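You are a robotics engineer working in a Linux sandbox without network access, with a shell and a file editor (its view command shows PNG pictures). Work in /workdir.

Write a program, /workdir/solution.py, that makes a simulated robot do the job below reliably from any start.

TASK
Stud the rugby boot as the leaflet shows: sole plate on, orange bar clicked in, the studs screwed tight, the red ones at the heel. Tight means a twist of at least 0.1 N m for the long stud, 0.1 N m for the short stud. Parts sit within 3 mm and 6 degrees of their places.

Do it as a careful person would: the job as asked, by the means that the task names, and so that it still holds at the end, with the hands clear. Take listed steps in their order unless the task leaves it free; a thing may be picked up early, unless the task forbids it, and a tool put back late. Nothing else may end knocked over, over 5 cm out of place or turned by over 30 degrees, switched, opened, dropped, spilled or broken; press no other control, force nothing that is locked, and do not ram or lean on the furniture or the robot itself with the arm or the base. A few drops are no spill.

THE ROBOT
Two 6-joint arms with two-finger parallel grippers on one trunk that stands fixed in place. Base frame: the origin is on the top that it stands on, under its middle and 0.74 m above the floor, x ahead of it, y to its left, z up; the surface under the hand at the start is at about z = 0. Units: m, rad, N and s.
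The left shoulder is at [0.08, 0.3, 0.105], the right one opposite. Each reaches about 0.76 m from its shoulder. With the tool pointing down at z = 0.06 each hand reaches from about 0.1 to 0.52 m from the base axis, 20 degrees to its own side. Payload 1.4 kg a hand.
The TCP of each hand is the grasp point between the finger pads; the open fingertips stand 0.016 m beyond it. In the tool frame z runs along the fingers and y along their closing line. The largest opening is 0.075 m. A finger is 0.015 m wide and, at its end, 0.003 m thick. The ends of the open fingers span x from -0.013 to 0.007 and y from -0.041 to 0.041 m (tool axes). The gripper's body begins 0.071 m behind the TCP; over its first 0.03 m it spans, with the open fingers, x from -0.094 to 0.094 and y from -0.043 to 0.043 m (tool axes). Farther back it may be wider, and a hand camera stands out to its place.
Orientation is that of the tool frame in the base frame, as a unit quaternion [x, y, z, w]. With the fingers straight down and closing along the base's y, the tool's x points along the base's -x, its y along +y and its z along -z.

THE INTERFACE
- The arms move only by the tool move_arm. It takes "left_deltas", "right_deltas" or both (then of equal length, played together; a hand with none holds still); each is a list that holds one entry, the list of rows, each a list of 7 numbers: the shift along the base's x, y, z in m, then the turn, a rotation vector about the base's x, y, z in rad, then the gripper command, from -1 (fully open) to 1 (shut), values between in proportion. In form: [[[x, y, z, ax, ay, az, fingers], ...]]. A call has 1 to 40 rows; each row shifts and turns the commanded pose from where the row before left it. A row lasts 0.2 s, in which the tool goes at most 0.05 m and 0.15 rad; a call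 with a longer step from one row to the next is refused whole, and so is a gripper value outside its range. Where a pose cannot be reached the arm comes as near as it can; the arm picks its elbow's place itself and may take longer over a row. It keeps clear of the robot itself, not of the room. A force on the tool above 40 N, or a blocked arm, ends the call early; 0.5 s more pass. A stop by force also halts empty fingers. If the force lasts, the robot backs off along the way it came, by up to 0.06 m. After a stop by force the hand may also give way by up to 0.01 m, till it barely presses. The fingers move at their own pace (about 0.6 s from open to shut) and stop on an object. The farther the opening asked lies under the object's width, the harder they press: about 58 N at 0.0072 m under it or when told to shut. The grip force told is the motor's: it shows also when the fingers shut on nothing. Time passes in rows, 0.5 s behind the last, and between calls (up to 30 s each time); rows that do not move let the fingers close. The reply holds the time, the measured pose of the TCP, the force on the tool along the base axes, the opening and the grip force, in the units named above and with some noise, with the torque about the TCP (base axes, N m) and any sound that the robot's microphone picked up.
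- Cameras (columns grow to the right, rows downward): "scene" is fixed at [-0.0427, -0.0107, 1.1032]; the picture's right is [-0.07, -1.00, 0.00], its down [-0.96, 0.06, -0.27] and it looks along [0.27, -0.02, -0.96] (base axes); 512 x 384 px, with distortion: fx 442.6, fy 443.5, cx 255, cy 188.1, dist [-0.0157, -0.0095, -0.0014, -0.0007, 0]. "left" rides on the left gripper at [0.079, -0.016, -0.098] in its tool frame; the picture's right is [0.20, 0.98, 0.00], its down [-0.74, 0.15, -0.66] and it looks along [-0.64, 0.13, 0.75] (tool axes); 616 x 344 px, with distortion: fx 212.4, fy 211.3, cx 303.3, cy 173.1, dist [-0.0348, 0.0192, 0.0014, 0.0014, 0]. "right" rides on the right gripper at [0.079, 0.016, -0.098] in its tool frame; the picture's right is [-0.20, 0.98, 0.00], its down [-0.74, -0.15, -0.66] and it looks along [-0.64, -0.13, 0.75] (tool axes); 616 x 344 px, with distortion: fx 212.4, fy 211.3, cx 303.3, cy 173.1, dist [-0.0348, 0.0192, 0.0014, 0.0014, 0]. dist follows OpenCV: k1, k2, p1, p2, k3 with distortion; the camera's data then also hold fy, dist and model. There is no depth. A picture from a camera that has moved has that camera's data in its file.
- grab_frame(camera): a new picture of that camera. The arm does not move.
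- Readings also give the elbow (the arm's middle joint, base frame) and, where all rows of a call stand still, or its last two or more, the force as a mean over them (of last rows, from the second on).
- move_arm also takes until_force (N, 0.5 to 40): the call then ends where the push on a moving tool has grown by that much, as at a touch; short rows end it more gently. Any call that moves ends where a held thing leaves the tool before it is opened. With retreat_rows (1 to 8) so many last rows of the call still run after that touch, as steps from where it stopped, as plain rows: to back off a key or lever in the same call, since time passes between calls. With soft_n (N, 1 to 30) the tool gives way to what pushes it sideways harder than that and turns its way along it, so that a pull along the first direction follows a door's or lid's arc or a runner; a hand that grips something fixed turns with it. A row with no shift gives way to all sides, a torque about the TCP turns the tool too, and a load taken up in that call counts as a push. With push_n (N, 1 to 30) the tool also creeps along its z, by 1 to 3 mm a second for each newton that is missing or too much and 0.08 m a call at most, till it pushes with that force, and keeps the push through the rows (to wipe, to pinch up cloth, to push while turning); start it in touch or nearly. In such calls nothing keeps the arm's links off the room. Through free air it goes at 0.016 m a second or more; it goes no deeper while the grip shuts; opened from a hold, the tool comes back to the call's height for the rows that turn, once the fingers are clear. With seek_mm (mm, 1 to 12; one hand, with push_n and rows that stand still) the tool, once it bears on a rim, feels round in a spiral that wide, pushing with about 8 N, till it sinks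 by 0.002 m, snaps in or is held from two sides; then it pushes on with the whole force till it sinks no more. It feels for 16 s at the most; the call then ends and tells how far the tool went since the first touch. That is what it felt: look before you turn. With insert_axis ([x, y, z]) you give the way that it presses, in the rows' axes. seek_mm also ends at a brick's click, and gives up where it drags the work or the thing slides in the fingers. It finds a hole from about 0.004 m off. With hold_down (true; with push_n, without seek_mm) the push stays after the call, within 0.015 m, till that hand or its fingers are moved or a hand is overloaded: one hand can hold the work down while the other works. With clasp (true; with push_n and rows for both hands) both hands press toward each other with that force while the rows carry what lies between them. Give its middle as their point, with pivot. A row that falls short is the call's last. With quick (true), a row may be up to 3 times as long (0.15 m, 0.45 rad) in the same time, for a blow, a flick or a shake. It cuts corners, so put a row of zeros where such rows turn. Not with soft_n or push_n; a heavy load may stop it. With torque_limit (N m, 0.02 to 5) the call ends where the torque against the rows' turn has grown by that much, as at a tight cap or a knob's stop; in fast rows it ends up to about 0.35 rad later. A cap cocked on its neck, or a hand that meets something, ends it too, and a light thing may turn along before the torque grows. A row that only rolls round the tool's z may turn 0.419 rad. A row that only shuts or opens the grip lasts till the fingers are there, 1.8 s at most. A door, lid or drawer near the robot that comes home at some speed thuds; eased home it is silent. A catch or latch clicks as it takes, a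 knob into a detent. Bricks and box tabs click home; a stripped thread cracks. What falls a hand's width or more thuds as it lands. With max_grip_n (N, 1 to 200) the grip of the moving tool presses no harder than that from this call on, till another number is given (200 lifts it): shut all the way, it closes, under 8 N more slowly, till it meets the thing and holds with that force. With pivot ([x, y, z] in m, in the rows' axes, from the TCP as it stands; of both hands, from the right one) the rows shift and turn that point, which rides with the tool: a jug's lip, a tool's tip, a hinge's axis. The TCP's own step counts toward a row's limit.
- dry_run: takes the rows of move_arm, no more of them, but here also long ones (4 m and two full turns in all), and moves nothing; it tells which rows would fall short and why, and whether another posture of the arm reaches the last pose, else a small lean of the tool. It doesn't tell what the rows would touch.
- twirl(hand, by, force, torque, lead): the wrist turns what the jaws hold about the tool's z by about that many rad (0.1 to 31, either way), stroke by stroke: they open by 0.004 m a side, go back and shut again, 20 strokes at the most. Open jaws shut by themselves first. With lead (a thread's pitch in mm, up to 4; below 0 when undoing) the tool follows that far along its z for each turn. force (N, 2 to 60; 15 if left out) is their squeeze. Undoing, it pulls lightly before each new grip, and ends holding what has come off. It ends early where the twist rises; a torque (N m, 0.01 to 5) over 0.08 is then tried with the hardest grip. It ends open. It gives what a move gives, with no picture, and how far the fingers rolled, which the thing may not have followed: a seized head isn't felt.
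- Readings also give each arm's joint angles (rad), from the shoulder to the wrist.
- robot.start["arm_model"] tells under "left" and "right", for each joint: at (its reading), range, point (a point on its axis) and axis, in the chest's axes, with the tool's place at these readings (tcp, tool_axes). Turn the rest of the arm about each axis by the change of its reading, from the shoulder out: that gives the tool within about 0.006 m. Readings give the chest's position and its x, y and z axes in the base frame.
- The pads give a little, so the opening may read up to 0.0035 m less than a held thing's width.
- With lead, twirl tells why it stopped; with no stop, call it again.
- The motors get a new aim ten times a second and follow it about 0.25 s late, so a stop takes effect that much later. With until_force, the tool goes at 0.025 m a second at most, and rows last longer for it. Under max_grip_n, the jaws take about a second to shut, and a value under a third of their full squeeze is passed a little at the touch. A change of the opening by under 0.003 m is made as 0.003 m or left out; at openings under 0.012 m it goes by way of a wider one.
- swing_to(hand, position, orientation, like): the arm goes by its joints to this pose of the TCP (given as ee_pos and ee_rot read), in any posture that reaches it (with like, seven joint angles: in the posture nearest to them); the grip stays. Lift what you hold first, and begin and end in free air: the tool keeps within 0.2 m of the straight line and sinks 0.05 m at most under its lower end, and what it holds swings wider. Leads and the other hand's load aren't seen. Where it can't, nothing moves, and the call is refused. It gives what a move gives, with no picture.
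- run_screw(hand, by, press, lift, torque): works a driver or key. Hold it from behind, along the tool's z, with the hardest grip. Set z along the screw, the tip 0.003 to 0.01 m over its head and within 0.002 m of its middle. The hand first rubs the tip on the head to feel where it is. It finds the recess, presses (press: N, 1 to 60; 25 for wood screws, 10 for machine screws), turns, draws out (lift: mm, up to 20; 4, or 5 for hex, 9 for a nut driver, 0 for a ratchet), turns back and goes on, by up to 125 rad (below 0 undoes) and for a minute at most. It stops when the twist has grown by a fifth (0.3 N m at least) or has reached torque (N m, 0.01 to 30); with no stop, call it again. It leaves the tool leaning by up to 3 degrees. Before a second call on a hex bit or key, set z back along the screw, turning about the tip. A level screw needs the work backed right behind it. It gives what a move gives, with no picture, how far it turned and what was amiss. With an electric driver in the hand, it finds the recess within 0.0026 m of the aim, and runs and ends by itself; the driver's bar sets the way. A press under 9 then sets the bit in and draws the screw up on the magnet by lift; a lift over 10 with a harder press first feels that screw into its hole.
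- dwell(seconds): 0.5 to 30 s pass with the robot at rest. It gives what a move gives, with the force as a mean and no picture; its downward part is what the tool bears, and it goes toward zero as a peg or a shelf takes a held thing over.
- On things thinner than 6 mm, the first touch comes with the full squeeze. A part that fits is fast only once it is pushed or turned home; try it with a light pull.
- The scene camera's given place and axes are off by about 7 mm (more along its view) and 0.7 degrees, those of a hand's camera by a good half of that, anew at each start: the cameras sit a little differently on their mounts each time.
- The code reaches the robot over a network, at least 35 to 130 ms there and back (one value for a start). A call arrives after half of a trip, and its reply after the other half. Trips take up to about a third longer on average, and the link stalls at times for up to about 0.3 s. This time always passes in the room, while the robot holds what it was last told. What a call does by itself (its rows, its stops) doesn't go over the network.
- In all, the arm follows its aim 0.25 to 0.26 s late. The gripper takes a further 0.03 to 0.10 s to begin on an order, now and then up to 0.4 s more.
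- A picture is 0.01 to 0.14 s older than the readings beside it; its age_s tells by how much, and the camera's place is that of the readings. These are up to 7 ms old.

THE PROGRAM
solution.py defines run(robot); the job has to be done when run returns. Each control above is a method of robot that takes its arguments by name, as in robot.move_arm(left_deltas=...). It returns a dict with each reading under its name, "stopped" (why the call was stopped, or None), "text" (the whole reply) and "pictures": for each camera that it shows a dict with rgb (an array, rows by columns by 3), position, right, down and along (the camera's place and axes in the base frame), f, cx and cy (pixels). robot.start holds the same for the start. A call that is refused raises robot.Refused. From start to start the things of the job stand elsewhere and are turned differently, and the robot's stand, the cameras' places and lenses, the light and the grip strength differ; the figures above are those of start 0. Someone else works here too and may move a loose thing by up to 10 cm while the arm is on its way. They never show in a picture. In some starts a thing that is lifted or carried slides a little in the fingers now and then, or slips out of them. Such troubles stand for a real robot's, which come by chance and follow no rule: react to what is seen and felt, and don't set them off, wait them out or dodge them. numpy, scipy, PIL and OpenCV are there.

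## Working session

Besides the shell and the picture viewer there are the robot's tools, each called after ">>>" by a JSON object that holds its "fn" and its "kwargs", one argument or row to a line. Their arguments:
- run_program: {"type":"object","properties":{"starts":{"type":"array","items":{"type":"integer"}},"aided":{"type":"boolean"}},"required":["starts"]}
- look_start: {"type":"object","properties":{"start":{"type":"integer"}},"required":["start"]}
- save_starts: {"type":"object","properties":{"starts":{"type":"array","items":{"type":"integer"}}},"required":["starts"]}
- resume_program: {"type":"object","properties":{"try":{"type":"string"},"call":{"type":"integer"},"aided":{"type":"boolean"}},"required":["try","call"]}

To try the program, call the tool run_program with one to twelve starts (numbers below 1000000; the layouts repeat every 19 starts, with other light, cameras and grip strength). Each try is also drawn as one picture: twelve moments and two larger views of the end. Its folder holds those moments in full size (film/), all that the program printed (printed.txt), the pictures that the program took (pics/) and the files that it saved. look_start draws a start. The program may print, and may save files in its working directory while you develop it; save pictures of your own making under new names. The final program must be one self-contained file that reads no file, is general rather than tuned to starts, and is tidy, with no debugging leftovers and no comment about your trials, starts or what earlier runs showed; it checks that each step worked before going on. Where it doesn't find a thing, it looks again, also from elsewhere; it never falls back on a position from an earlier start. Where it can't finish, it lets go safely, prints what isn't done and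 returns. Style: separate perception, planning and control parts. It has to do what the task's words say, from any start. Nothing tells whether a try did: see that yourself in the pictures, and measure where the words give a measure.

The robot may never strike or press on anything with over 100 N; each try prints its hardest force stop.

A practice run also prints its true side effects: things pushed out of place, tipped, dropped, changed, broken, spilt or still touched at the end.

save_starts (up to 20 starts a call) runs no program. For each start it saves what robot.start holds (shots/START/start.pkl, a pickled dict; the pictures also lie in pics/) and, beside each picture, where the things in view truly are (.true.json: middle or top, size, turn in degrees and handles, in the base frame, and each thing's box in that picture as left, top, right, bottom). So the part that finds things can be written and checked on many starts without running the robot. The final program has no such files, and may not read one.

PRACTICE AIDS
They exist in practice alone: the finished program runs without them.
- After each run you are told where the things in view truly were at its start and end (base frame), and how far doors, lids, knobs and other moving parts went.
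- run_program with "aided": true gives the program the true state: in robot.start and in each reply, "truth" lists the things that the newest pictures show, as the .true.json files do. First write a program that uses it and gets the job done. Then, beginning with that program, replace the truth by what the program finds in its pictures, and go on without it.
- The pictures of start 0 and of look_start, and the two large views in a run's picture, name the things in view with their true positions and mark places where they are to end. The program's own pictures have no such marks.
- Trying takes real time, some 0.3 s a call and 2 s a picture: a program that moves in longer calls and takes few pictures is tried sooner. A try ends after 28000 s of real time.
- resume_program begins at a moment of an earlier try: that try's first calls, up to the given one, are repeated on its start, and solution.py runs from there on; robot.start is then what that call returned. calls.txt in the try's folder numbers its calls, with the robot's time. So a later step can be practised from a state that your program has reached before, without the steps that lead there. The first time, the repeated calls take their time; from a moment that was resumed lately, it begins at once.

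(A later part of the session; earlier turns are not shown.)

```bash
cd /workdir && cat parts.txt && cat mk && wc -l $(cat parts.txt) dev/dbg.py && cat dev/y7.py
```

```text
dev/p0_geom.py dev/p1_plan.py dev/p2_calib.py dev/p3_vision.py dev/p4_parts.py dev/p4b_spots.py dev/p5_map.py dev/p7_scene.py dev/p9_grips.py dev/p6_arm.py dev/p8_job.py
#!/bin/bash
cd /workdir; cat $(cat parts.txt) dev/dbg.py "$@" > solution.py; python -c "import solution"
   171 dev/p0_geom.py
   210 dev/p1_plan.py
    62 dev/p2_calib.py
   297 dev/p3_vision.py
    88 dev/p4_parts.py
   139 dev/p4b_spots.py
    75 dev/p5_map.py
   256 dev/p7_scene.py
   319 dev/p9_grips.py
   257 dev/p6_arm.py
   471 dev/p8_job.py
    43 dev/dbg.py
  2388 total
RNG=None; DROP={'left':{},'n':None}
_rows=Arm.rows_to; _travel=Arm.travel
def rows_to(arm,aim):
    if DROP['n'] is not None:
        DROP['n']-=1
        if DROP['n']<0: arm.open(max(arm.opening+0.02,0.03)); DROP['done']=True
    return _rows(arm,aim)
def travel(arm,goal,obstacles,step=0.035):
    job=JOB[0]; kind=job.carried[0].kind if job.carried and len(arm.load) else None
    if kind and DROP['left'].get(kind,0)>0 and not job.carried[0].upset and DROP.get('id')!=id(job.carried[0]) and RNG.random()<0.8:
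        DROP['id']=id(job.carried[0]); DROP['left'][kind]-=1
        corners=find_path(arm.shape(),arm.q,goal,obstacles); path=paced(arm.chain,[arm.q,*corners],step); k=min(int(RNG.integers(0,13)),len(path)-3)
        DROP['n']=k; load,arm.load=arm.load,()
        try: arm.drive(path[:k+5],rest=1)
        finally: DROP['n']=None
        note('dropped',kind,k,arm.tool[:3,3]); raise Trouble('it slipped from the fingers')
    if kind: DROP['id']=id(job.carried[0])
    return _travel(arm,goal,obstacles,step)
Arm.rows_to=rows_to; Arm.travel=travel
def screw_down(job,stud): job.scene.fitted(stud.kind,job.scene.frame('plate')@pose(stud.hole+0.005*Z))
Job.screw_down=screw_down
_work=work
def work(robot):
    global RNG
    RNG=np.random.default_rng(int(abs(robot.start['left_ee_pos'][0]*1e4+robot.start['right_ee_pos'][2]*1e7)))
    DROP['left']=dict(plate=int(RNG.random()<0.6),bar=3,long=2,short=3)
    _work(robot)
```

```bash
cd /workdir && cat dev/p8_job.py
```

```text
# ======================================================================================
# Control: fetching things
# ======================================================================================

# Joint vectors of the left arm with the hand above everything and its camera on the table.
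OVERVIEWS = np.array([(-0.5, -0.4, 1.33, 1.5, 0, 0), (-0.35, 0, 1.15, 1.5, -0.7, 1.9),
                      (0.35, -0.2, 1.3, 1.5, -0.5, 1.8), (-0.7, -0.2, 1.2, 1.5, 0.6, -1.8)])
HOVER = 0.04
WIDTHS = {"plate": (0.011, 0.052), "bar": (0.011, 0.062), "long": (0.013, 0.031), "short": (0.013, 0.027)}
NAMES = {"plate": "sole plate", "bar": "orange bar", "long": "red stud", "short": "grey stud"}


def note(*a):
    pass


class Handler:
    """Looks for things, picks them up and lays them down, one arm at a time."""

    def __init__(self, robot):
        self.arms = [Arm(robot, hand) for hand in HANDS]
        self.scene = Scene(robot, self.arms)
        self.planner = Planner(self.scene)
        self.carried, self.slipped, self.turn = None, False, 0

    def rest(self, arm):
        if norm((arm.q - arm.rest) * JOINT_WEIGHT) > 0.03:
            arm.travel(arm.rest, self.planner.obstacles(arm))

    def park(self):
        for arm in self.arms:
            self.rest(arm)

    def go(self, arm, goal, part=None):
        """Take an arm to a joint vector, with the other arm out of its way."""
        self.rest(next(other for other in self.arms if other is not arm))
        arm.travel(goal, self.planner.obstacles(arm, part))

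    def hover(self, arm, T, height=HOVER, part=None):
        self.go(arm, arm.motors(shifted(T, height * Z)), part)

    def look(self, arm):
        view = self.scene.look(arm)
        self.scene.refresh(view, empty=not len(arm.load))
        return view

    def go_look(self, point, distance, arms=None, **how):
        """A picture of a point by the arm that gets it most easily; None if neither can."""
        options = [(arm, *self.planner.viewpoint(arm, point, distance, **how)) for arm in arms or self.arms]
        arm, goal, cost = min(options, key=lambda option: option[2])
        if not np.isfinite(cost):
            return None
        arm.open(FULL_OPENING)
        self.go(arm, goal)
        return self.look(arm)

    def overview(self):
        """Pictures of the whole table, each time from somewhat different places. The arms begin and end at rest."""
        views, sway = [self.scene.look()], np.sin(2.4 * self.turn) * np.array([0.15, 0, 0, 0, 0.1, 0])
        self.turn += 1
        for arm in self.arms:
            arm.open(FULL_OPENING)
            for q in OVERVIEWS + sway:
                arm.drive(paced(arm.chain, [arm.q, q * MIRROR[arm.hand]], 0.04), rest=2)
                views.append(self.scene.look(arm))
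            arm.drive(paced(arm.chain, [arm.q, arm.rest], 0.04))
        return views

    def survey(self):
        """Find the large things, and look at the boot from all sides."""
        for arm in self.arms:
            if norm((arm.q - arm.rest) * JOINT_WEIGHT) > 0.03:
                lifted = np.minimum(arm.q, [9, -0.25, 9, 9, 9, 9])
                arm.drive(paced(arm.chain, [arm.q, lifted, arm.rest], 0.035))
        for _ in range(3):
            self.scene.take_in(self.overview())
            if len(self.scene.things) == len(KINDS):
                break
        if "boot" not in self.scene.things:
            raise Trouble("the boot is not in sight")
        for arm in self.arms[::-1]:
            for side in (-1.2, 0.8):
                self.go_look(self.scene.frame("boot")[:3, 3], 0.24, [arm], side=side * MIRROR[arm.hand][0], slant=0.8)

    def leads(self, kind):
        """Places at which to look for a thing: on the boot after a slip, then those known, then those in new overviews."""
        slipped, self.slipped = self.slipped, False
        view = slipped and kind in PIECES and self.go_look(self.scene.frame("plate")[:3, 3], 0.17)
        if view:
            yield from self.scene.strays(view, kind)
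        yield from self.scene.places(kind)
        for _ in range(2):
            note("overview", kind)
            self.park()
            self.scene.take_in_again(self.overview())
            yield from self.scene.places(kind) + self.scene.hints.get(kind, [])

    def find(self, kind):
        """Look closely at the likeliest places of a thing till it is seen."""
        for point in self.leads(kind):
            view = self.go_look(point, 0.26 if kind == "plate" else 0.17)
            part = view and self.scene.inspect(view, kind, point)
            if not part or kind in PIECES:
                self.scene.forget(kind, point)
            if part:
                self.scene.remember(kind, part.middle)
                return part
            note("not there", kind, point)
        raise Trouble(f"no {NAMES[kind]} is in sight")

    def approach(self, part, move):
        """Hover over a thing and look again. Returns it as it is now, and whether the move still suits it."""
        move.arm.open(move.opening)
        self.hover(move.arm, move.take, part=part)
        seen = self.scene.inspect(self.look(move.arm), part.kind, part.middle, part)
        if seen is None:
            note("gone", part)
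            return self.find(part.kind), False
        seen = facing_like(seen, part)
        change = untwist(inv(footing(part)) @ footing(seen))
        move.take = footing(seen) @ inv(footing(part)) @ move.take
        return seen, norm(change[:3]) < 0.008 and norm(change[3:]) < 0.2 and norm(seen.T[:3, 2] - part.T[:3, 2]) < 0.3

    def pick(self, part, move):
        """Grip a thing and lift it. Returns its pose in the tool frame."""
        arm, T = move.arm, part.T
        arm.line(shifted(move.take, 0.009 * Z))
        miss = arm.settle(move.take, [PINCH], 0.008, 0.0012, 3)
        if part.kind in STUD_LENGTH and not part.on_end and move.take[2, 0] > 0.2:
            arm.line(shifted(move.take, -0.004 * Z), 0.004, touching=True)
            floor = lowest(arm.tool) - part.ground
            T = shifted(T, np.clip(floor, -0.004, 0.004) * Z)
            note("floor", floor)
        else:
            arm.line(move.take, 0.004)
            arm.settle(move.take, [PINCH], 0, 0.002, 2)
        if part.kind == "plate":
            arm.sink(shifted(move.take, -0.001 * Z))
        note("at part", part, miss, apply(arm.tool, PINCH) - apply(move.take, PINCH))
        arm.grip(0, STUD_GRIP if part.kind in STUD_LENGTH else FULL_GRIP)
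        held = centred(inv(arm.tool) @ T, part.kind)
        note("gripped", arm.opening)
        if not WIDTHS[part.kind][0] < arm.opening < WIDTHS[part.kind][1]:
            self.let_go(arm, move.opening)
            raise Trouble(f"the fingers missed the {NAMES[part.kind]}")
        self.scene.forget(part.kind, part.middle)
        arm.load, self.carried = load_balls(part.kind, held), (part, move, held)
        arm.rise(HOVER, 0.008)
        return held

    def let_go(self, arm, opening):
        arm.load, self.carried = (), None
        arm.grip(opening)
        arm.rise(HOVER, 0.01)

    def put_down(self, T):
        """Lay what is carried down with the tool in pose T."""
        part, move, held = self.carried
        arm = move.arm
        self.hover(arm, T)
        arm.line(shifted(T, 0.006 * Z))
        arm.line(shifted(T, -0.002 * Z), 0.003, touching=True)
        part = Part(part.kind, arm.tool @ held, 0.0)
        if part.kind == "plate":
            self.scene.place_plate(part.T)
        self.scene.remember(part.kind, part.middle)
        self.let_go(arm, move.opening)
        self.look(arm)

    def fetch(self, kind, seat):
        """Get a thing in hand with a grip that can put it in its seat, a pose that `seat()` tells."""
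        part = self.find(kind)
        for _ in range(8):
            move = self.planner.move(part, seat())
            note("plan", part, move)
            try:
                if move is None:
                    raise Trouble(f"there is no way to grip the {NAMES[kind]}")
                if kind == "plate" and move.final and not self.scene.covered():
                    self.hover(move.arm, move.leave)
                    self.look(move.arm)
                part, suits = self.approach(part, move)
                if not suits:
                    continue
                self.pick(part, move)
            except Trouble:
                self.planner.failed += [move] if move else []
                self.scene.remember(kind, part.middle, first=False)
                raise
            if move.final:
                return move
            self.put_down(move.leave)
            part = self.find(kind)
        raise Trouble(f"the {NAMES[kind]} could not be taken")

    def present(self, insist=False):
        """Hold what is carried over its seat and look at both. Returns its pose in the tool frame; if it isn't seen
        clearly, the last one known will do unless told to `insist`."""
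        part, move, held = self.carried
        arm = move.arm
        self.hover(arm, move.leave, HOVER + 0.01)
        if part.kind == "plate":
            seen = self.scene.plate_in_hand(self.scene.look(arm), held)
        else:
            first = self.look(arm)
            arm.line(shifted(move.leave, 0.03 * Z))
            seen = self.scene.part_in_hand([first, self.look(arm)], part.kind, held)
        note("in hand", part.kind, held, held if seen is None and not insist else seen, arm.tool, self.scene.score / 1000)
        if seen is not None:
            self.carried = part, move, seen
        elif insist:
            raise Trouble(f"the {NAMES[part.kind]} does not sit right in the fingers")
        return self.carried[2]

    def recover(self):
        """After trouble: put what is in hand back where it was, or else let go of it low down, and get clear."""
        self.turn += 1
        self.slipped = bool(self.carried) and not len(self.carried[1].arm.load)
        if self.carried and not self.slipped:
            arm, take = self.carried[1].arm, self.carried[1].take
            try:
                arm.rise(0.02)
                self.put_down(take)
            except Trouble:
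                arm.lower(max(apply(arm.tool, PINCH)[2] - 0.02, 0.001), step=0.01, until_force=10)
        self.carried = None
        for arm in self.arms:
            if norm((arm.q - arm.rest) * JOINT_WEIGHT) > 0.03:
                self.let_go(arm, max(arm.opening + 0.012, STROKE_OPENING))
                self.rest(arm)


# ======================================================================================
# Control: the job
# ======================================================================================

BAR_SEAT = pose(SLOT - PLATE_THICKNESS * Z)
STUDS = ("long", "long", "short", "short", "short", "short")          # for HOLES, from heel to toe
TWIST = 0.2          # N m, at which a stud counts as tight
IDLE_TWIST = 0.12          # N m, which the wrist's friction shows in a stroke
MOST_TAPS, MOST_STROKES = 14, 130


class Job(Handler):
    def __init__(self, robot):
        super().__init__(robot)
        self.screwing = None

    def set_in(self, arm, T, spots):
        """Lower the plate over the inserts, where it is in tool pose T, and wiggle it if it catches on them."""
        def height():
            return (apply(arm.tool, spots) - apply(T, spots))[:, 2]

        arm.line(shifted(T, (PLATE_THICKNESS + 0.004) * Z), 0.008)
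        miss = arm.settle(T, spots, PLATE_THICKNESS + 0.003, 0.0005, 6)
        note("hover", miss, arm.landing(T, spots)[0].mean(0))
        arm.lower(height().mean() + 0.003, step=0.002)
        note("lowered", (apply(arm.tool, spots) - apply(T, spots)).mean(0), height())
        for size in (0.002, 0.003, 0.004, 0.005):
            if height().max() < 0.45 * PLATE_THICKNESS:
                break
            level, middle = shifted(T, height().mean() * Z), apply(T, spots).mean(0)
            sway = [turned(shifted(level, size * direction(angle)), 3 * size * np.sin(1.5 * angle) * Z, middle)
                    for angle in np.arange(12) * np.pi / 3]
            arm.follow(np.array(sway + [level]), push=-1.5 * Z)
            note("wiggled", (apply(arm.tool, spots) - apply(T, spots)).mean(0), height())

    def fit_plate(self):
        move = self.fetch("plate", lambda: self.scene.frame("boot"))
        arm, held = move.arm, self.present(insist=True)
        self.set_in(arm, self.scene.frame("boot") @ inv(held), apply(held, HOLES[[0, 1, 4, 5]]))
        self.scene.place_plate(arm.tool @ held)
        self.let_go(arm, move.opening)
        self.look(arm)
        off = apply(inv(self.scene.frame("boot")) @ self.scene.frame("plate"), HOLES) - HOLES
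        note("plate off", off.mean(0), off[:, 2], "plate" in self.scene.in_sight)
        if "plate" not in self.scene.in_sight or off[:, 2].max() > 0.0015 or norm(off).max() > 0.003:
            raise Trouble("the sole plate has not dropped over the inserts")

    def tuck_in(self, arm, seat, held):
        """Dip one corner of the bar into the slot, slide it into the slot's corner, and lay the bar down.
        Returns whether the slot's side stopped it."""
        seat = facing_like(Part("bar", seat, 0), Part("bar", arm.tool @ held, 0)).T
        end = np.sign(held[0, 0])

        def tool(side, inward, height, pitch, roll):
            corner, R = MM * np.array([30 * end, 7 * side, 0]), rot(end * pitch * Y) @ rot(-side * roll * X)
            return seat @ at(corner + MM * np.array([-end * inward[0], -side * inward[1], height]), R, corner) @ inv(held)

        side = max((-1, 1), key=lambda side: arm.chain.slack(arm.motors(tool(side, (5, 2), 8, 0.18, 0.12))))
        corner, dipped = apply(held, MM * np.array([30 * end, 7 * side, 0])), tool(side, (5, 2), 5, 0.18, 0.12)
        along, across = end * seat[:3, 0], side * seat[:3, 1]
        arm.line(shifted(dipped, 0.006 * Z), 0.008)
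        miss = arm.settle(dipped, [corner], 0.005, 0.0007, 4)
        def where(): return apply(inv(seat) @ arm.tool, corner) * (end, side, 1) - (0.03, 0.007, 0), untwist(inv(seat) @ arm.tool @ held)[3:]
        note("hover", miss, *where())
        arm.lower((apply(arm.tool, corner) - apply(dipped, corner))[2] + 0.003, corner)
        note("dipped", *where())
        last = dipped
        for shape, push in ((((4, -0.5), 2, 0.18, 0.12), across), (((3, -0.5), 1, 0.18, 0), across),
                            (((-1, 0), 1, 0.18, 0), 1.5 * along), (((-1, 0), 1, 0, 0), along)):
            T = tool(side, *shape)
            arm.follow(between(last, T, 0.002 if shape[2] == 0.18 and shape[3] else 0.004, corner), push=push - 1.5 * Z, spot=corner)
            last = T
            note("tucked", *where())
            if (apply(arm.tool, corner) - apply(T, corner)) @ across > 0.0045:
                return False
        return True

    def fit_bar(self):
        def seat():
            return self.scene.frame("plate") @ BAR_SEAT

        if not any(arm.snaps for arm in self.arms):
            move = self.fetch("bar", seat)
            for _ in range(3):
                held = self.present()
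                if self.tuck_in(move.arm, seat(), held):
                    move.arm.press(apply(held, 0.002 * Z), 36)
                    break
                move.arm.rise(0.02)
            if not move.arm.snaps:
                raise Trouble("the orange bar has not clicked in")
            self.let_go(move.arm, move.opening)
        self.scene.fitted("bar", seat())
        note("bar done")

    def tap_in(self, arm, T, tip, doubt):
        """Tap with a stud's shank round its place in tool pose T, first beside it for the height.
        Returns whether it has sunk, or been twitched in the fingers, as by the mouth of its hole."""
        search, levels, skids, width = HoleSearch(yaw_of(T), doubt), [], [0 * Z], arm.opening
        offset, gap = 0.0045 * direction(yaw_of(T) + np.pi / 2), 0.006
        arm.line(shifted(T, offset + gap * Z), 0.008, tip)
        for _ in range(MOST_TAPS):
            target = shifted(T, offset - np.mean(skids, axis=0) + (np.median(levels[:3]) if levels else -0.001) * Z)
            arm.settle(target, [tip], gap, 0.0005 if levels else 0.001, 2)
            aim = arm.landing(target, [tip])[0][0] + apply(target, tip) - apply(T, tip)
            arm.lower((apply(arm.tool, tip) - apply(target, tip))[2] + 0.004, tip)
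            spot = apply(arm.tool, tip) - apply(T, tip)
            note("tap", offset[:2], aim[:2], spot, arm.q - arm.aim)
            if arm.opening < width - 0.001 or (levels and spot[2] < np.median(levels[-5:]) - 0.001):
                return True
            levels.append(spot[2])
            skids.append(0.5 * (spot - aim) * (1, 1, 0))
            for place, surely in ((spot, 0.8), ((spot + aim) / 2, 0.6), (offset, 0.3)):
                search.missed(place, surely)
            offset, gap = search.likeliest(), 0.003
            arm.lower(-gap, tip)
        return False

    def catch_thread(self, arm, T, tip):
        """Turn a stud that is in its hole a little way, and try with a light pull whether its thread holds."""
        point = apply(arm.tool, tip)
        start = at(point, T[:3, :3], tip)
        arm.follow(np.array([turned(start, -angle * Z, point) for angle in np.linspace(0, CATCH, 18)]), push=-2.5 * Z)
        note("turned", apply(arm.tool, tip) - point)
        rise = (apply(arm.bear(2.0 * Z), tip) - point)[2]
        note("pulled", rise)
        return rise <= 0.005

    def start_stud(self, kind, hole):
        """Set a stud in its hole so that it holds."""
        def seat():
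            return self.scene.frame("plate") @ pose(hole)

        move = self.fetch(kind, seat)
        arm, shaken = move.arm, False
        for doubt in (0.002, 0.004, 0.006):
            held = self.present(insist=shaken)
            tip = apply(held, -SHANK * Z)
            T = at(seat()[:3, 3], tool_axes(yaw_of(move.leave), np.arctan2(-held[0, 2], -held[2, 2])), tip)
            shaken = self.tap_in(arm, T, tip, doubt)
            if shaken and self.catch_thread(arm, T, tip):
                break
            arm.rise(0.015)
        else:
            raise Trouble("the stud's thread does not catch")
        self.screwing = Screwing(kind, hole, arm.facing())
        self.let_go(arm, move.opening)
        note("started")

    def stroke(self, arm, stud, turn, last):
        """Grip a stud and turn it as far as the yaw `last`. Returns whether it is tight."""
        first = yaw_of(arm.tool)
        stopped = arm.follow(turn(last, 0.14 if stud.height > 0.001 else 0.07), touching=True, grip=0,
                             torque_limit=TWIST, max_grip_n=STUD_GRIP)
        note("stroke", int(round(stud.turned / STROKE)), apply(arm.tool, PINCH) - apply(turn(yaw_of(arm.tool), 1)[-1], PINCH), arm.opening, wrap(yaw_of(arm.tool) - last), bool(stopped))
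        if arm.opening < WIDTHS[stud.kind][0]:
            stud.misses += 1
            raise Trouble("the fingers missed the stud")
        tight = stopped or arm.twist > IDLE_TWIST + 0.7 * TWIST
        if tight:
            stopped = arm.follow(turn(yaw_of(arm.tool) - 0.2, 0.03), touching=True, torque_limit=TWIST)
            tight = stopped or arm.twist > IDLE_TWIST + 1.2 * TWIST
            note("tight", bool(tight), wrap(first - yaw_of(arm.tool)))
        stud.flats, stud.turned = arm.facing(), stud.turned + wrap(first - yaw_of(arm.tool))
        return tight

    def screw_down(self, stud):
        """Turn a stud stroke by stroke till it bears a twist without giving; three times over, if that comes early."""
        centre = apply(self.scene.frame("plate"), stud.hole)
        arm, yaw, lean, _ = max(((arm, *self.planner.stroke(arm, centre)) for arm in self.arms),
                                key=lambda plan: min(plan[3], 1.2) + 0.3 * (norm(plan[0].q - plan[0].rest) > 0.2))

        def turn(last, step):
            first = yaw_of(arm.tool)
            angles = first + np.linspace(0, wrap(last - first), int(abs(wrap(last - first)) / step) + 2)[1:]
            return np.array([stud.tool(centre, angle, lean) for angle in angles])

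        arm.open(STROKE_OPENING)
        self.hover(arm, stud.tool(centre, stud.facing(yaw), lean))
        self.look(arm)
        centre = apply(self.scene.frame("plate"), stud.hole)
        ready = stud.tool(centre, stud.facing(yaw), lean)
        arm.line(shifted(ready, 0.006 * Z), 0.006)
        arm.line(ready, 0.003)
        friction, patience, stalls = arm.friction, 1, 0
        for _ in range(MOST_STROKES):
            miss = apply(arm.tool, PINCH) - apply(stud.tool(centre, yaw_of(arm.tool), lean), PINCH)
            note("ready", int(round(stud.turned / STROKE)), miss)
            if norm(miss / (0.003, 0.003, 0.0017)) > patience:
                arm.follow(turn(yaw - STROKE, 0.14), touching=True)
                patience += 0.2
            else:
                tight = self.stroke(arm, stud, turn, yaw - STROKE)
                patience, stalls = 1, (stalls + 1) * tight
                if stalls > (0 if stud.height < 0.001 else 2):
                    break
            arm.follow(turn(stud.facing(yaw), 0.14), grip=STROKE_OPENING)
        else:
            raise Trouble("the stud does not get tight")
        arm.friction, arm.offset = friction, np.zeros(6)
        self.scene.fitted(stud.kind, self.scene.frame("plate") @ pose(stud.hole))
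        self.let_go(arm, STROKE_OPENING)

    def fit_stud(self, kind, hole):
        """A stud that the fingers keep missing before they have turned it much has left its hole."""
        stud = self.screwing
        if stud is None or stud.hole is not hole or (stud.misses > 1 and stud.turned < 2 * STROKE):
            self.start_stud(kind, hole)
        self.screw_down(self.screwing)

    def attempt(self, step, tries=7):
        """Do a step, and after trouble do it again. Returns the last trouble if it stays undone."""
        for _ in range(tries):
            try:
                return step()
            except Trouble as trouble:
                last = trouble
                note("trouble", str(trouble))
                try:
                    self.recover()
                except Trouble as worse:
                    note("worse", str(worse))
        return last


def run(robot):
    job = Job(robot)
    steps = [("find the boot", job.survey), ("put the sole plate on", job.fit_plate), ("click the orange bar in", job.fit_bar)]
    steps += [(f"screw a {NAMES[kind]} tight in hole {k + 1}", functools.partial(job.fit_stud, kind, hole))
              for k, (kind, hole) in enumerate(zip(STUDS, HOLES))]
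    for k, (_, step) in enumerate(steps):
        trouble = job.attempt(step)
        if trouble:
            print(f"Stopped: {trouble}. Not done:", "; ".join(name for name, _ in steps[k:]))
            break
    else:
        print("The boot is studded.")
    job.attempt(job.park)
```

```bash
cd /workdir && cat dev/p0_geom.py dev/p1_plan.py dev/p2_calib.py
```

```text
import contextlib
import copy
import functools
import itertools
from dataclasses import dataclass

import cv2
import numpy as np
from scipy.spatial import ConvexHull
from scipy.spatial.transform import Rotation

# ======================================================================================
# Geometry
# ======================================================================================

X, Y, Z = np.eye(3)
HANDS = ("left", "right")


def rot(vector):
    return Rotation.from_rotvec(vector).as_matrix()


def rotvec(matrix):
    return Rotation.from_matrix(matrix).as_rotvec()


def pose(position=(0, 0, 0), rotation=np.eye(3)):
    T = np.eye(4)
    T[:3, :3], T[:3, 3] = rotation, position
    return T


def twist(vector):
    """The pose made of a shift (first three numbers) and a rotation vector (last three)."""
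    return pose(vector[:3], rot(vector[3:6]))


def untwist(T):
    return np.concatenate([T[..., :3, 3], rotvec(T[..., :3, :3])], axis=-1)


def flat_pose(x, y, yaw, z=0.0):
    return pose((x, y, z), rot(yaw * Z))


def inv(T):
    return np.linalg.inv(T)


def apply(T, points):
    return np.asarray(points, float) @ T[:3, :3].T + T[:3, 3]


def shifted(T, shift):
    return pose(T[:3, 3] + shift, T[:3, :3])


def turned(T, vector, centre):
    R = rot(vector)
    return pose(centre + R @ (T[:3, 3] - centre), R @ T[:3, :3])


def heading(vector):
    return float(np.arctan2(vector[1], vector[0]))


def direction(angle):
    return np.array([np.cos(angle), np.sin(angle), 0.0])


def wrap(angle, period=2 * np.pi):
    return (angle + period / 2) % period - period / 2


def norm(vector):
    return np.linalg.norm(vector, axis=-1)


def tool_axes(yaw, lean=0.0):
    """Tool pointing down with its camera facing `yaw`; a positive lean lowers the camera."""
    return rot(yaw * Z) @ rot(-lean * Y) @ np.diag([-1.0, 1.0, -1.0])


def spin(axis, angles):
    """Rotation matrices about one base axis (0, 1 or 2) for an array of angles."""
    i, j = (axis + 1) % 3, (axis + 2) % 3
    R = np.zeros(np.shape(angles) + (3, 3))
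    R[..., axis, axis] = 1
    R[..., i, i] = R[..., j, j] = np.cos(angles)
    R[..., j, i] = np.sin(angles)
    R[..., i, j] = -np.sin(angles)
    return R


class Chain:
    """One arm as its motors see it. Joint vectors are yaw, three pitches, wrist swing, roll."""

    JOINTS = [0, 1, 3, 4, 5, 6]
    TOOL_DOWN = np.diag([-1.0, 1.0, -1.0])

    def __init__(self, model, chest):
        at = np.array(model["at"])[self.JOINTS]
        point = np.array(model["point"])[self.JOINTS] + chest
        axis = np.array(model["axis"])[self.JOINTS]
        side = np.sign(axis[0, 2])
        self.sign = np.array([side, 1, 1, 1, -side, -side])
        self.zero = np.array([0, 0, 0, 0, np.pi / 2, 0])
        ends = (np.array(model["range"])[self.JOINTS].T - self.zero) * self.sign
        self.low, self.high = ends.min(0), ends.max(0)
        self.base = np.array([point[0, 0], point[0, 1], point[1, 2]])
        wrist = point[4] + axis[4] * np.dot(point[5] - point[4], axis[4])
        self.shoulder = norm(point[1, :2] - point[0, :2])
        self.upper, self.fore, self.neck = norm(np.diff([*point[1:4], wrist], axis=0))
        self.crank = np.arccos((point[3, 2] - point[2, 2]) / self.fore) - at[1] - at[2]
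        self.tcp = np.array(model["tool_axes"]) @ (np.array(model["tcp"]) + chest - wrist) * [1, 0, 1]

    def frames(self, q):
        """Joint points (shoulder, elbow, neck, wrist), the neck's axes and the tool's pose."""
        q = np.asarray(q, float)
        yaw = spin(2, q[..., 0])
        out, pitch = yaw[..., 0], np.cumsum(q[..., 1:4], axis=-1) + [0, self.crank, 0]
        points = [self.base + self.shoulder * out]
        for k, length in enumerate((self.upper, self.fore, self.neck)):
            angle = pitch[..., k, None]
            points.append(points[-1] + length * (np.sin(angle) * out + np.cos(angle) * Z))
        neck = yaw @ spin(1, pitch[..., 2] - np.pi)
        T = np.zeros(q.shape[:-1] + (4, 4))
        T[..., :3, :3] = neck @ spin(0, q[..., 4]) @ spin(2, q[..., 5]) @ self.TOOL_DOWN
        T[..., :3, 3] = points[-1] + T[..., :3, :3] @ self.tcp
        T[..., 3, 3] = 1
        return np.stack(points, axis=-2), neck, T

    def forward(self, q):
        return self.frames(q)[2]

    def inverse(self, T):
        """Elbow-up joints for tool poses; NaN where the arm is too short."""
        T = np.asarray(T, float)
        wrist = T[..., :3, 3] - T[..., :3, :3] @ self.tcp - self.base
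        yaw = np.arctan2(wrist[..., 1], wrist[..., 0])
        R = spin(2, -yaw) @ T[..., :3, :3] @ self.TOOL_DOWN
        swing = -np.arcsin(np.clip(R[..., 1, 2], -1, 1))
        pitch = np.arctan2(R[..., 0, 2], R[..., 2, 2]) + np.pi
        roll = np.arctan2(R[..., 1, 0], R[..., 1, 1])
        r = np.hypot(wrist[..., 0], wrist[..., 1]) - self.shoulder - self.neck * np.sin(pitch)
        h = wrist[..., 2] - self.neck * np.cos(pitch)
        with np.errstate(invalid="ignore"):
            bend = np.arccos((r * r + h * h - self.upper ** 2 - self.fore ** 2) / (2 * self.upper * self.fore))
        lift = np.arctan2(r, h) - np.arctan2(self.fore * np.sin(bend), self.upper + self.fore * np.cos(bend))
        elbow = bend - self.crank
        return np.stack([yaw, lift, elbow, pitch - lift - elbow, swing, roll], axis=-1)

    def slack(self, q):
        """How far (rad) joint vectors stay from the joints' ends and from the stretched elbow."""
        q = np.asarray(q, float)
        room = np.minimum(np.minimum(q - self.low, self.high - q).min(-1), q[..., 2] + self.crank - 0.15)
        return np.nan_to_num(room, nan=-1.0)

    def axes(self, q):
        """Each joint's axis and a point on it, with the tool's pose."""
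        points, neck, T = self.frames(q)
        across = neck[..., 1]
        axis = np.stack([np.broadcast_to(Z, across.shape), across, across, across, neck[..., 0], -T[..., :3, 2]], -2)
        foot = np.broadcast_to(self.base, across.shape)[..., None, :]
        return axis, np.concatenate([foot, points, points[..., 3:, :]], axis=-2), T

    def jacobian(self, q):
        axis, point, T = self.axes(q)
        return np.vstack([np.cross(axis, T[:3, 3] - point).T, axis.T])

# ======================================================================================
# Planning: room model and paths
# ======================================================================================

FULL_OPENING = 0.075
PINCH = np.array([-0.001, 0, 0.009])      # where the fingertips hold a small thing
TIP_CORNERS = np.array([(0.005, 0, 0.0168), (-0.0073, 0, 0.0118)])
TIP_HEEL = np.array([-0.012, 0, 0.013])     # what meets the table first when the tool leans back
# Balls (x, y, z, radius) in the tool frame; a finger's y counts from its pad.
FINGER_BALLS = np.array([
    (0.004, 0.0015, 0.014, 0.002), (-0.005, 0.0015, 0.0105, 0.002), (0.003, 0.002, 0.003, 0.004),
    (-0.011, 0.002, 0.003, 0.004), (-0.020, 0.003, -0.005, 0.005), (0.002, 0.004, -0.010, 0.006),
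    (-0.031, 0.004, -0.016, 0.006), (-0.001, 0.007, -0.025, 0.008), (-0.044, 0.006, -0.029, 0.008),
    (-0.003, 0.010, -0.045, 0.012), (-0.064, 0.009, -0.046, 0.010), (-0.092, 0.011, -0.062, 0.012),
    (-0.020, 0.008, -0.032, 0.011), (-0.035, 0.011, -0.052, 0.014)])
BODY_BALLS = np.array(
    [(x, y, -0.073, 0.016) for x in (-0.088, -0.06, -0.03, -0.004) for y in (-0.034, 0, 0.034)]
    + [(-0.044, 0, z, 0.035) for z in (-0.105, -0.14, -0.175)] + [(-0.09, 0, -0.098, 0.02)])


class Box:
    def __init__(self, T, low, high):
        low, high = np.array(low, float), np.array(high, float)
        self.T, self.half = T @ pose((low + high) / 2), (high - low) / 2

    def shrunk(self, by):
        half = self.half - (by, by, 0)
        return Box(self.T, -half, half)

    def distance(self, points):
        d = np.abs((points - self.T[:3, 3]) @ self.T[:3, :3]) - self.half
        return norm(np.maximum(d, 0)) + np.minimum(d.max(-1), 0)


class Balls:
    def __init__(self, centres, radii):
        self.centres, self.radii = np.reshape(centres, (-1, 3)), np.asarray(radii, float)

    def distance(self, points):
        flat = points.reshape(-1, 3)
        square = (flat ** 2).sum(1)[:, None] - 2 * flat @ self.centres.T + (self.centres ** 2).sum(1)
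        return (np.sqrt(np.maximum(square, 0)) - self.radii).min(1).reshape(points.shape[:-1])


MAST = Box(pose(), (-0.1, -0.045, 0), (0.04, 0.045, 1.2))
FOOT = [Box(flat_pose(0, 0, yaw), (-0.051, -0.021, 0), (0.051, 0.021, 0.045)) for yaw in np.arange(4) * np.pi / 4]
CLAMPS = [Box(pose((0.06, y, 0)), (-x, -0.108, 0), (x, 0.108, z)) for y in (-0.3, 0.3) for x, z in ((0.046, 0.02), (0.037, 0.058))]
GUARD = 0.003          # what the robot keeps between its hand and its body, going by its motors


class Shape:
    """The arm as a set of balls, with its fingers at some opening and with what it carries."""

    def __init__(self, calibration, opening, load=()):
        self.calibration, self.chain, lens = calibration, calibration.chain, calibration.lens()[:3, 3]
        finger = FINGER_BALLS + (0, opening / 2, 0, 0)
        camera = [(lens[0] + 0.008, 1.1 * lens[1], lens[2] - 0.012, 0.018),
                  (0.05, 0.7 * lens[1], -0.117, 0.012), (0.02, 0.4 * lens[1], -0.12, 0.012)]
        self.tool = np.vstack([finger, finger * (1, -1, 1, 1), camera, BODY_BALLS, np.reshape(load, (-1, 4))])
        self.radii = np.r_[self.tool[:, 3], [0.04] * 3, [0.04] * 6, [0.045] * 5]
        self.margins = np.r_[0.001 + 0.06 * norm(self.tool[:, :3] - PINCH), [0.015] * 14]

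    def balls(self, q):
        points, neck, T = self.chain.frames(q + self.calibration.bend(q, 0, self.calibration.values))
        shoulder, elbow, knuckle, wrist = (points[:, k, None] for k in range(4))
        tool = self.tool[:, :3] @ T[:, :3, :3].transpose(0, 2, 1) + T[:, None, :3, 3]
        motor = wrist + np.array([0.035, 0.07])[:, None] * neck[:, None, :, 0]
        up = np.cross(knuckle - elbow, neck[:, None, :, 1]) / self.chain.fore
        share = np.linspace(0, 1, 6)[:, None]
        fore = elbow + share * (knuckle - elbow) + 0.055 * np.minimum(4 * share, 1 - share) * up
        upper = shoulder + share[1:] * (elbow - shoulder)
        return apply(twist(self.calibration.values[4]), np.concatenate([tool, motor, knuckle, fore, upper], axis=1))

    def body_distance(self, q, points):
        """How far points are from the clamps, and from this arm's foot, shoulder and upper arm."""
        base, (shoulder, elbow) = self.chain.base, self.chain.frames(q)[0][:, :2, None].transpose(1, 0, 2, 3)
        limbs = ((base * (1, 1, 0), base, 0.048), (shoulder - 0.04 * Z, shoulder, 0.048), (shoulder, elbow, 0.05))
        distances = [clamp.distance(points) for clamp in CLAMPS]
        for a, b, radius in limbs:
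            share = np.clip(((points - a) * (b - a)).sum(-1) / ((b - a) ** 2).sum(-1), 0, 1)
            distances.append(norm(points - a - share[..., None] * (b - a)) - radius)
        return np.min(distances, axis=0)

    def gaps(self, q, obstacles):
        """For each joint vector, each ball's gap to the table, the obstacles and the robot's body."""
        q, hand = np.atleast_2d(q), len(self.tool)
        balls = self.balls(q)
        gap = np.min([balls[..., 2]] + [obstacle.distance(balls) for obstacle in obstacles], axis=0)
        body = self.body_distance(q, balls[:, :hand + 3])
        near = body.min(1) < 0.07
        T = self.chain.forward(q[near])
        told = self.body_distance(q[near], self.tool[:, :3] @ T[:, :3, :3].transpose(0, 2, 1) + T[:, None, :3, 3])
        body[near, :hand] = np.minimum(body[near, :hand], told - GUARD)
        gap[:, :hand + 3] = np.minimum(gap[:, :hand + 3], body)
        return gap - self.radii

    def clearance(self, q, obstacles):
        return self.gaps(q, obstacles).min(1)

    def ease(self, tools, obstacles, rises=(0, 0.04)):
        """How freely the arm takes these poses and those above them: not at all at 0, with room to spare at 1."""
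        q = np.array([self.calibration.motors(pose(rise * Z) @ tools) for rise in rises])
        ease = np.minimum(self.chain.slack(q).min(0) / 0.1, 1.5)
        for level in q:
            hopeful = np.flatnonzero(ease > 0)
            for first in range(0, len(hopeful), 200):
                some = hopeful[first:first + 200]
                ease[some] = np.minimum(ease[some], (self.gaps(level[some], obstacles) / self.margins).min(1))
        return ease


JOINT_WEIGHT = np.array([0.4, 0.4, 0.35, 0.25, 0.17, 0.1])      # tool travel (m) for one rad


def joint_line(a, b, step=0.012):
    count = max(1, int(np.ceil(norm((b - a) * JOINT_WEIGHT) / step)))
    return a + (b - a) * np.arange(1, count + 1)[:, None] / count


def find_path(shape, start, goal, obstacles, margin=0.02):
    """Corner points of a free joint path (RRT-Connect, then shortened), or None."""
    chain, rng = shape.chain, np.random.default_rng(0)
    ends = np.array([start, goal])
    room = shape.clearance(ends, obstacles) - 0.002

    def free(a, b):
        line = joint_line(a, b)
        needed = (room + 0.25 * norm((line[:, None] - ends) * JOINT_WEIGHT)).min(1)
        ok = shape.clearance(line, obstacles) >= np.minimum(needed, margin)
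        return len(line) if ok.all() else int(np.argmin(ok)), line

    def joined(a, b):
        count, line = free(a, b)
        return count == len(line)

    def grow(tree, target):
        near = int(np.argmin(norm((np.array([q for q, _ in tree]) - target) * JOINT_WEIGHT)))
        count, line = free(tree[near][0], target)
        if count:
            tree.append((line[count - 1] if count == len(line) else line[(count - 1) * 2 // 3], near))
        return count > 0, count == len(line)

    def branch(tree):
        nodes, k = [], len(tree) - 1
        while k is not None:
            nodes.append(tree[k][0])
            k = tree[k][1]
        return nodes

    if joined(start, goal):
        return [goal]
    trees = [[(start, None)], [(goal, None)]]
    for attempt in range(1200):
        spread = np.array([0.2, 0.4, 0.4, 0.4, 0.3, 0.3]) * min(0.5 + attempt / 100, 2)
        sample = start + rng.random() * (goal - start) + rng.normal(size=6) * spread - [0, 0.15, 0.15, 0, 0, 0]
        sample = np.clip(sample, np.maximum(chain.low + 0.04, [-9, -0.9, 0.45, -9, -1.2, -9]),
                         np.minimum(chain.high - 0.04, [9, 9, 9, 9, 1.2, 9]))
        first, second = trees[attempt % 2], trees[1 - attempt % 2]
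        if grow(first, sample)[0] and grow(second, first[-1][0])[1]:
            path = branch(trees[0])[::-1] + branch(trees[1])[1:]
            break
    else:
        return None
    for _ in range(40):
        if len(path) < 3:
            break
        i, j = np.sort(rng.choice(len(path) - 1, 2, replace=False))
        a, b = (path[k] + rng.random() * (path[k + 1] - path[k]) for k in (i, j))
        if joined(a, b):
            path = path[:i + 1] + [a, b] + path[j + 1:]
    corners, k = [], 0
    while k < len(path) - 1:
        k = next((j for j in range(len(path) - 1, k + 1, -1) if joined(path[k], path[j])), k + 1)
        corners.append(path[k])
    return corners


def paced(chain, corners, step):
    """Points along a joint path, a row apart; they come closer at its ends and corners."""
    path = []
    for a, b in zip(corners, corners[1:]):
        T = chain.forward(a + (b - a) * np.linspace(0, 1, 9)[:, None])
        moves = untwist(inv(T[:-1]) @ T[1:])
        rows = 8 * max(norm(moves[:, :3]).max(), norm(moves[:, 3:]).max() * min(0.27, step / 0.1)) / step
        pace = np.r_[0.5, np.ones(max(int(np.ceil(rows - 1.25)), 0)), 0.5, 0.25]
        path += list(a + (b - a) * (np.cumsum(pace) / pace.sum())[:, None])


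def at(point, rotation, spot=PINCH):
    """The tool's pose with this rotation that brings `spot` (tool frame) to a point."""
    return pose(np.asarray(point) - rotation @ spot, rotation)


def lowest(tool):
    """The height of the fingertips' lowest point."""
    return apply(tool, [TIP_HEEL, *TIP_CORNERS])[:, 2].min()


def pinching(point, rotation):
    """The tool's pose with the fingertips reaching down to a point and their pinch straight above it."""
    T = at(point, rotation)
    return shifted(T, (point[2] - apply(T, TIP_CORNERS)[:, 2].min()) * Z)


def between(A, B, step, spot=PINCH):
    """Tool poses from A to B that take `spot` along a straight line."""
    a, b, turn = apply(A, spot), apply(B, spot), rotvec(B[:3, :3] @ A[:3, :3].T)
    count = int(max(1, np.ceil(norm(b - a) / step), np.ceil(norm(turn) / min(6 * step, 0.13))))
    return np.array([at(a + (b - a) * s, rot(turn * s) @ A[:3, :3], spot) for s in np.arange(1, count + 1) / count])

class Calibration:
    """Where an arm's tool and camera truly are, given its motors' readings.

    The rows of `values` are the joints' offsets, their sag for each N m, their backlash, the twist of
    the camera on its mount and the twist of the arm's foot.
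    """

    SPREAD = 0.001 * np.array([[7, 5, 5, 30, 25, 50], [0.01, 0.3, 0.4, 3, 5, 0.3], [0.7] * 6,
                               [3, 2.5, 4.5, 4.5, 4.5, 7], [7, 3, 2, 3.5, 4.5, 3]])
    USUAL = 0.001 * np.array([[0, 5, 3, 0, 0, 0], [0, 0.55, 0.7, 6, 23, 0], [-3.3, -0.8, 0, -0.5, -0.3, -0.7],
                              [0] * 6, [4.5, 0, -1.5, 0, -16, 0]])
    MASSES = np.array([1.4, 1.0, 0.45, 0.4, 0.6])

    def __init__(self, chain, mount):
        self.chain, self.mount, self.values = chain, mount, self.USUAL.copy()

    def weight(self, q):
        """The torque that the arm's own weight puts on each joint."""
        axis, point, T = self.chain.axes(q)
        hand = T[..., :3, 3] + T[..., :3, :3] @ (-0.044, 0, -0.09)
        centres = np.stack([point[..., 1:3, :].mean(-2), point[..., 2:4, :].mean(-2),
                            point[..., 4, :] + 0.04 * axis[..., 4, :], point[..., 4, :], hand], axis=-2)
        borne = np.triu(np.ones((6, 6)))[:, 1:] * self.MASSES
        lever = borne @ centres - borne.sum(1)[:, None] * point
        return (np.cross(lever, -9.81 * Z) * axis).sum(-1)

    def bend(self, q, lag, values):
        return values[0] + values[1] * self.weight(q) + values[2] * lag

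    def tool(self, q, lag, values=None):
        values = self.values if values is None else values
        return twist(values[4]) @ self.chain.forward(q + self.bend(q, lag, values))

    def lens(self, values=None):
        """The camera's pose in the tool frame."""
        return self.mount @ twist((self.values if values is None else values)[3])

    def camera(self, q, lag, values=None):
        return self.tool(q, lag, values) @ self.lens(values)

    def motors(self, T, lag=0.0):
        """The readings at which the tool truly has these poses."""
        true = self.chain.inverse(inv(twist(self.values[4])) @ T)
        return true - self.bend(true - self.bend(true, lag, self.values), lag, self.values)


class FixedCamera:
    """Where the scene camera truly is; `values` is its twist from the place that is told."""

    SPREAD = np.array([[0.005, 0.005, 0.012, 0.01, 0.01, 0.01]])
    USUAL = np.zeros((1, 6))

    def __init__(self, picture):
        axes = np.array([picture["right"], picture["down"], picture["along"]]).T
        self.told, self.values = pose(picture["position"], rot(rotvec(axes))), self.USUAL.copy()

    def lens(self, values=None):
        return self.told @ twist((self.values if values is None else values)[0])

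    def camera(self, q, lag, values=None):
        return self.lens(values)
```

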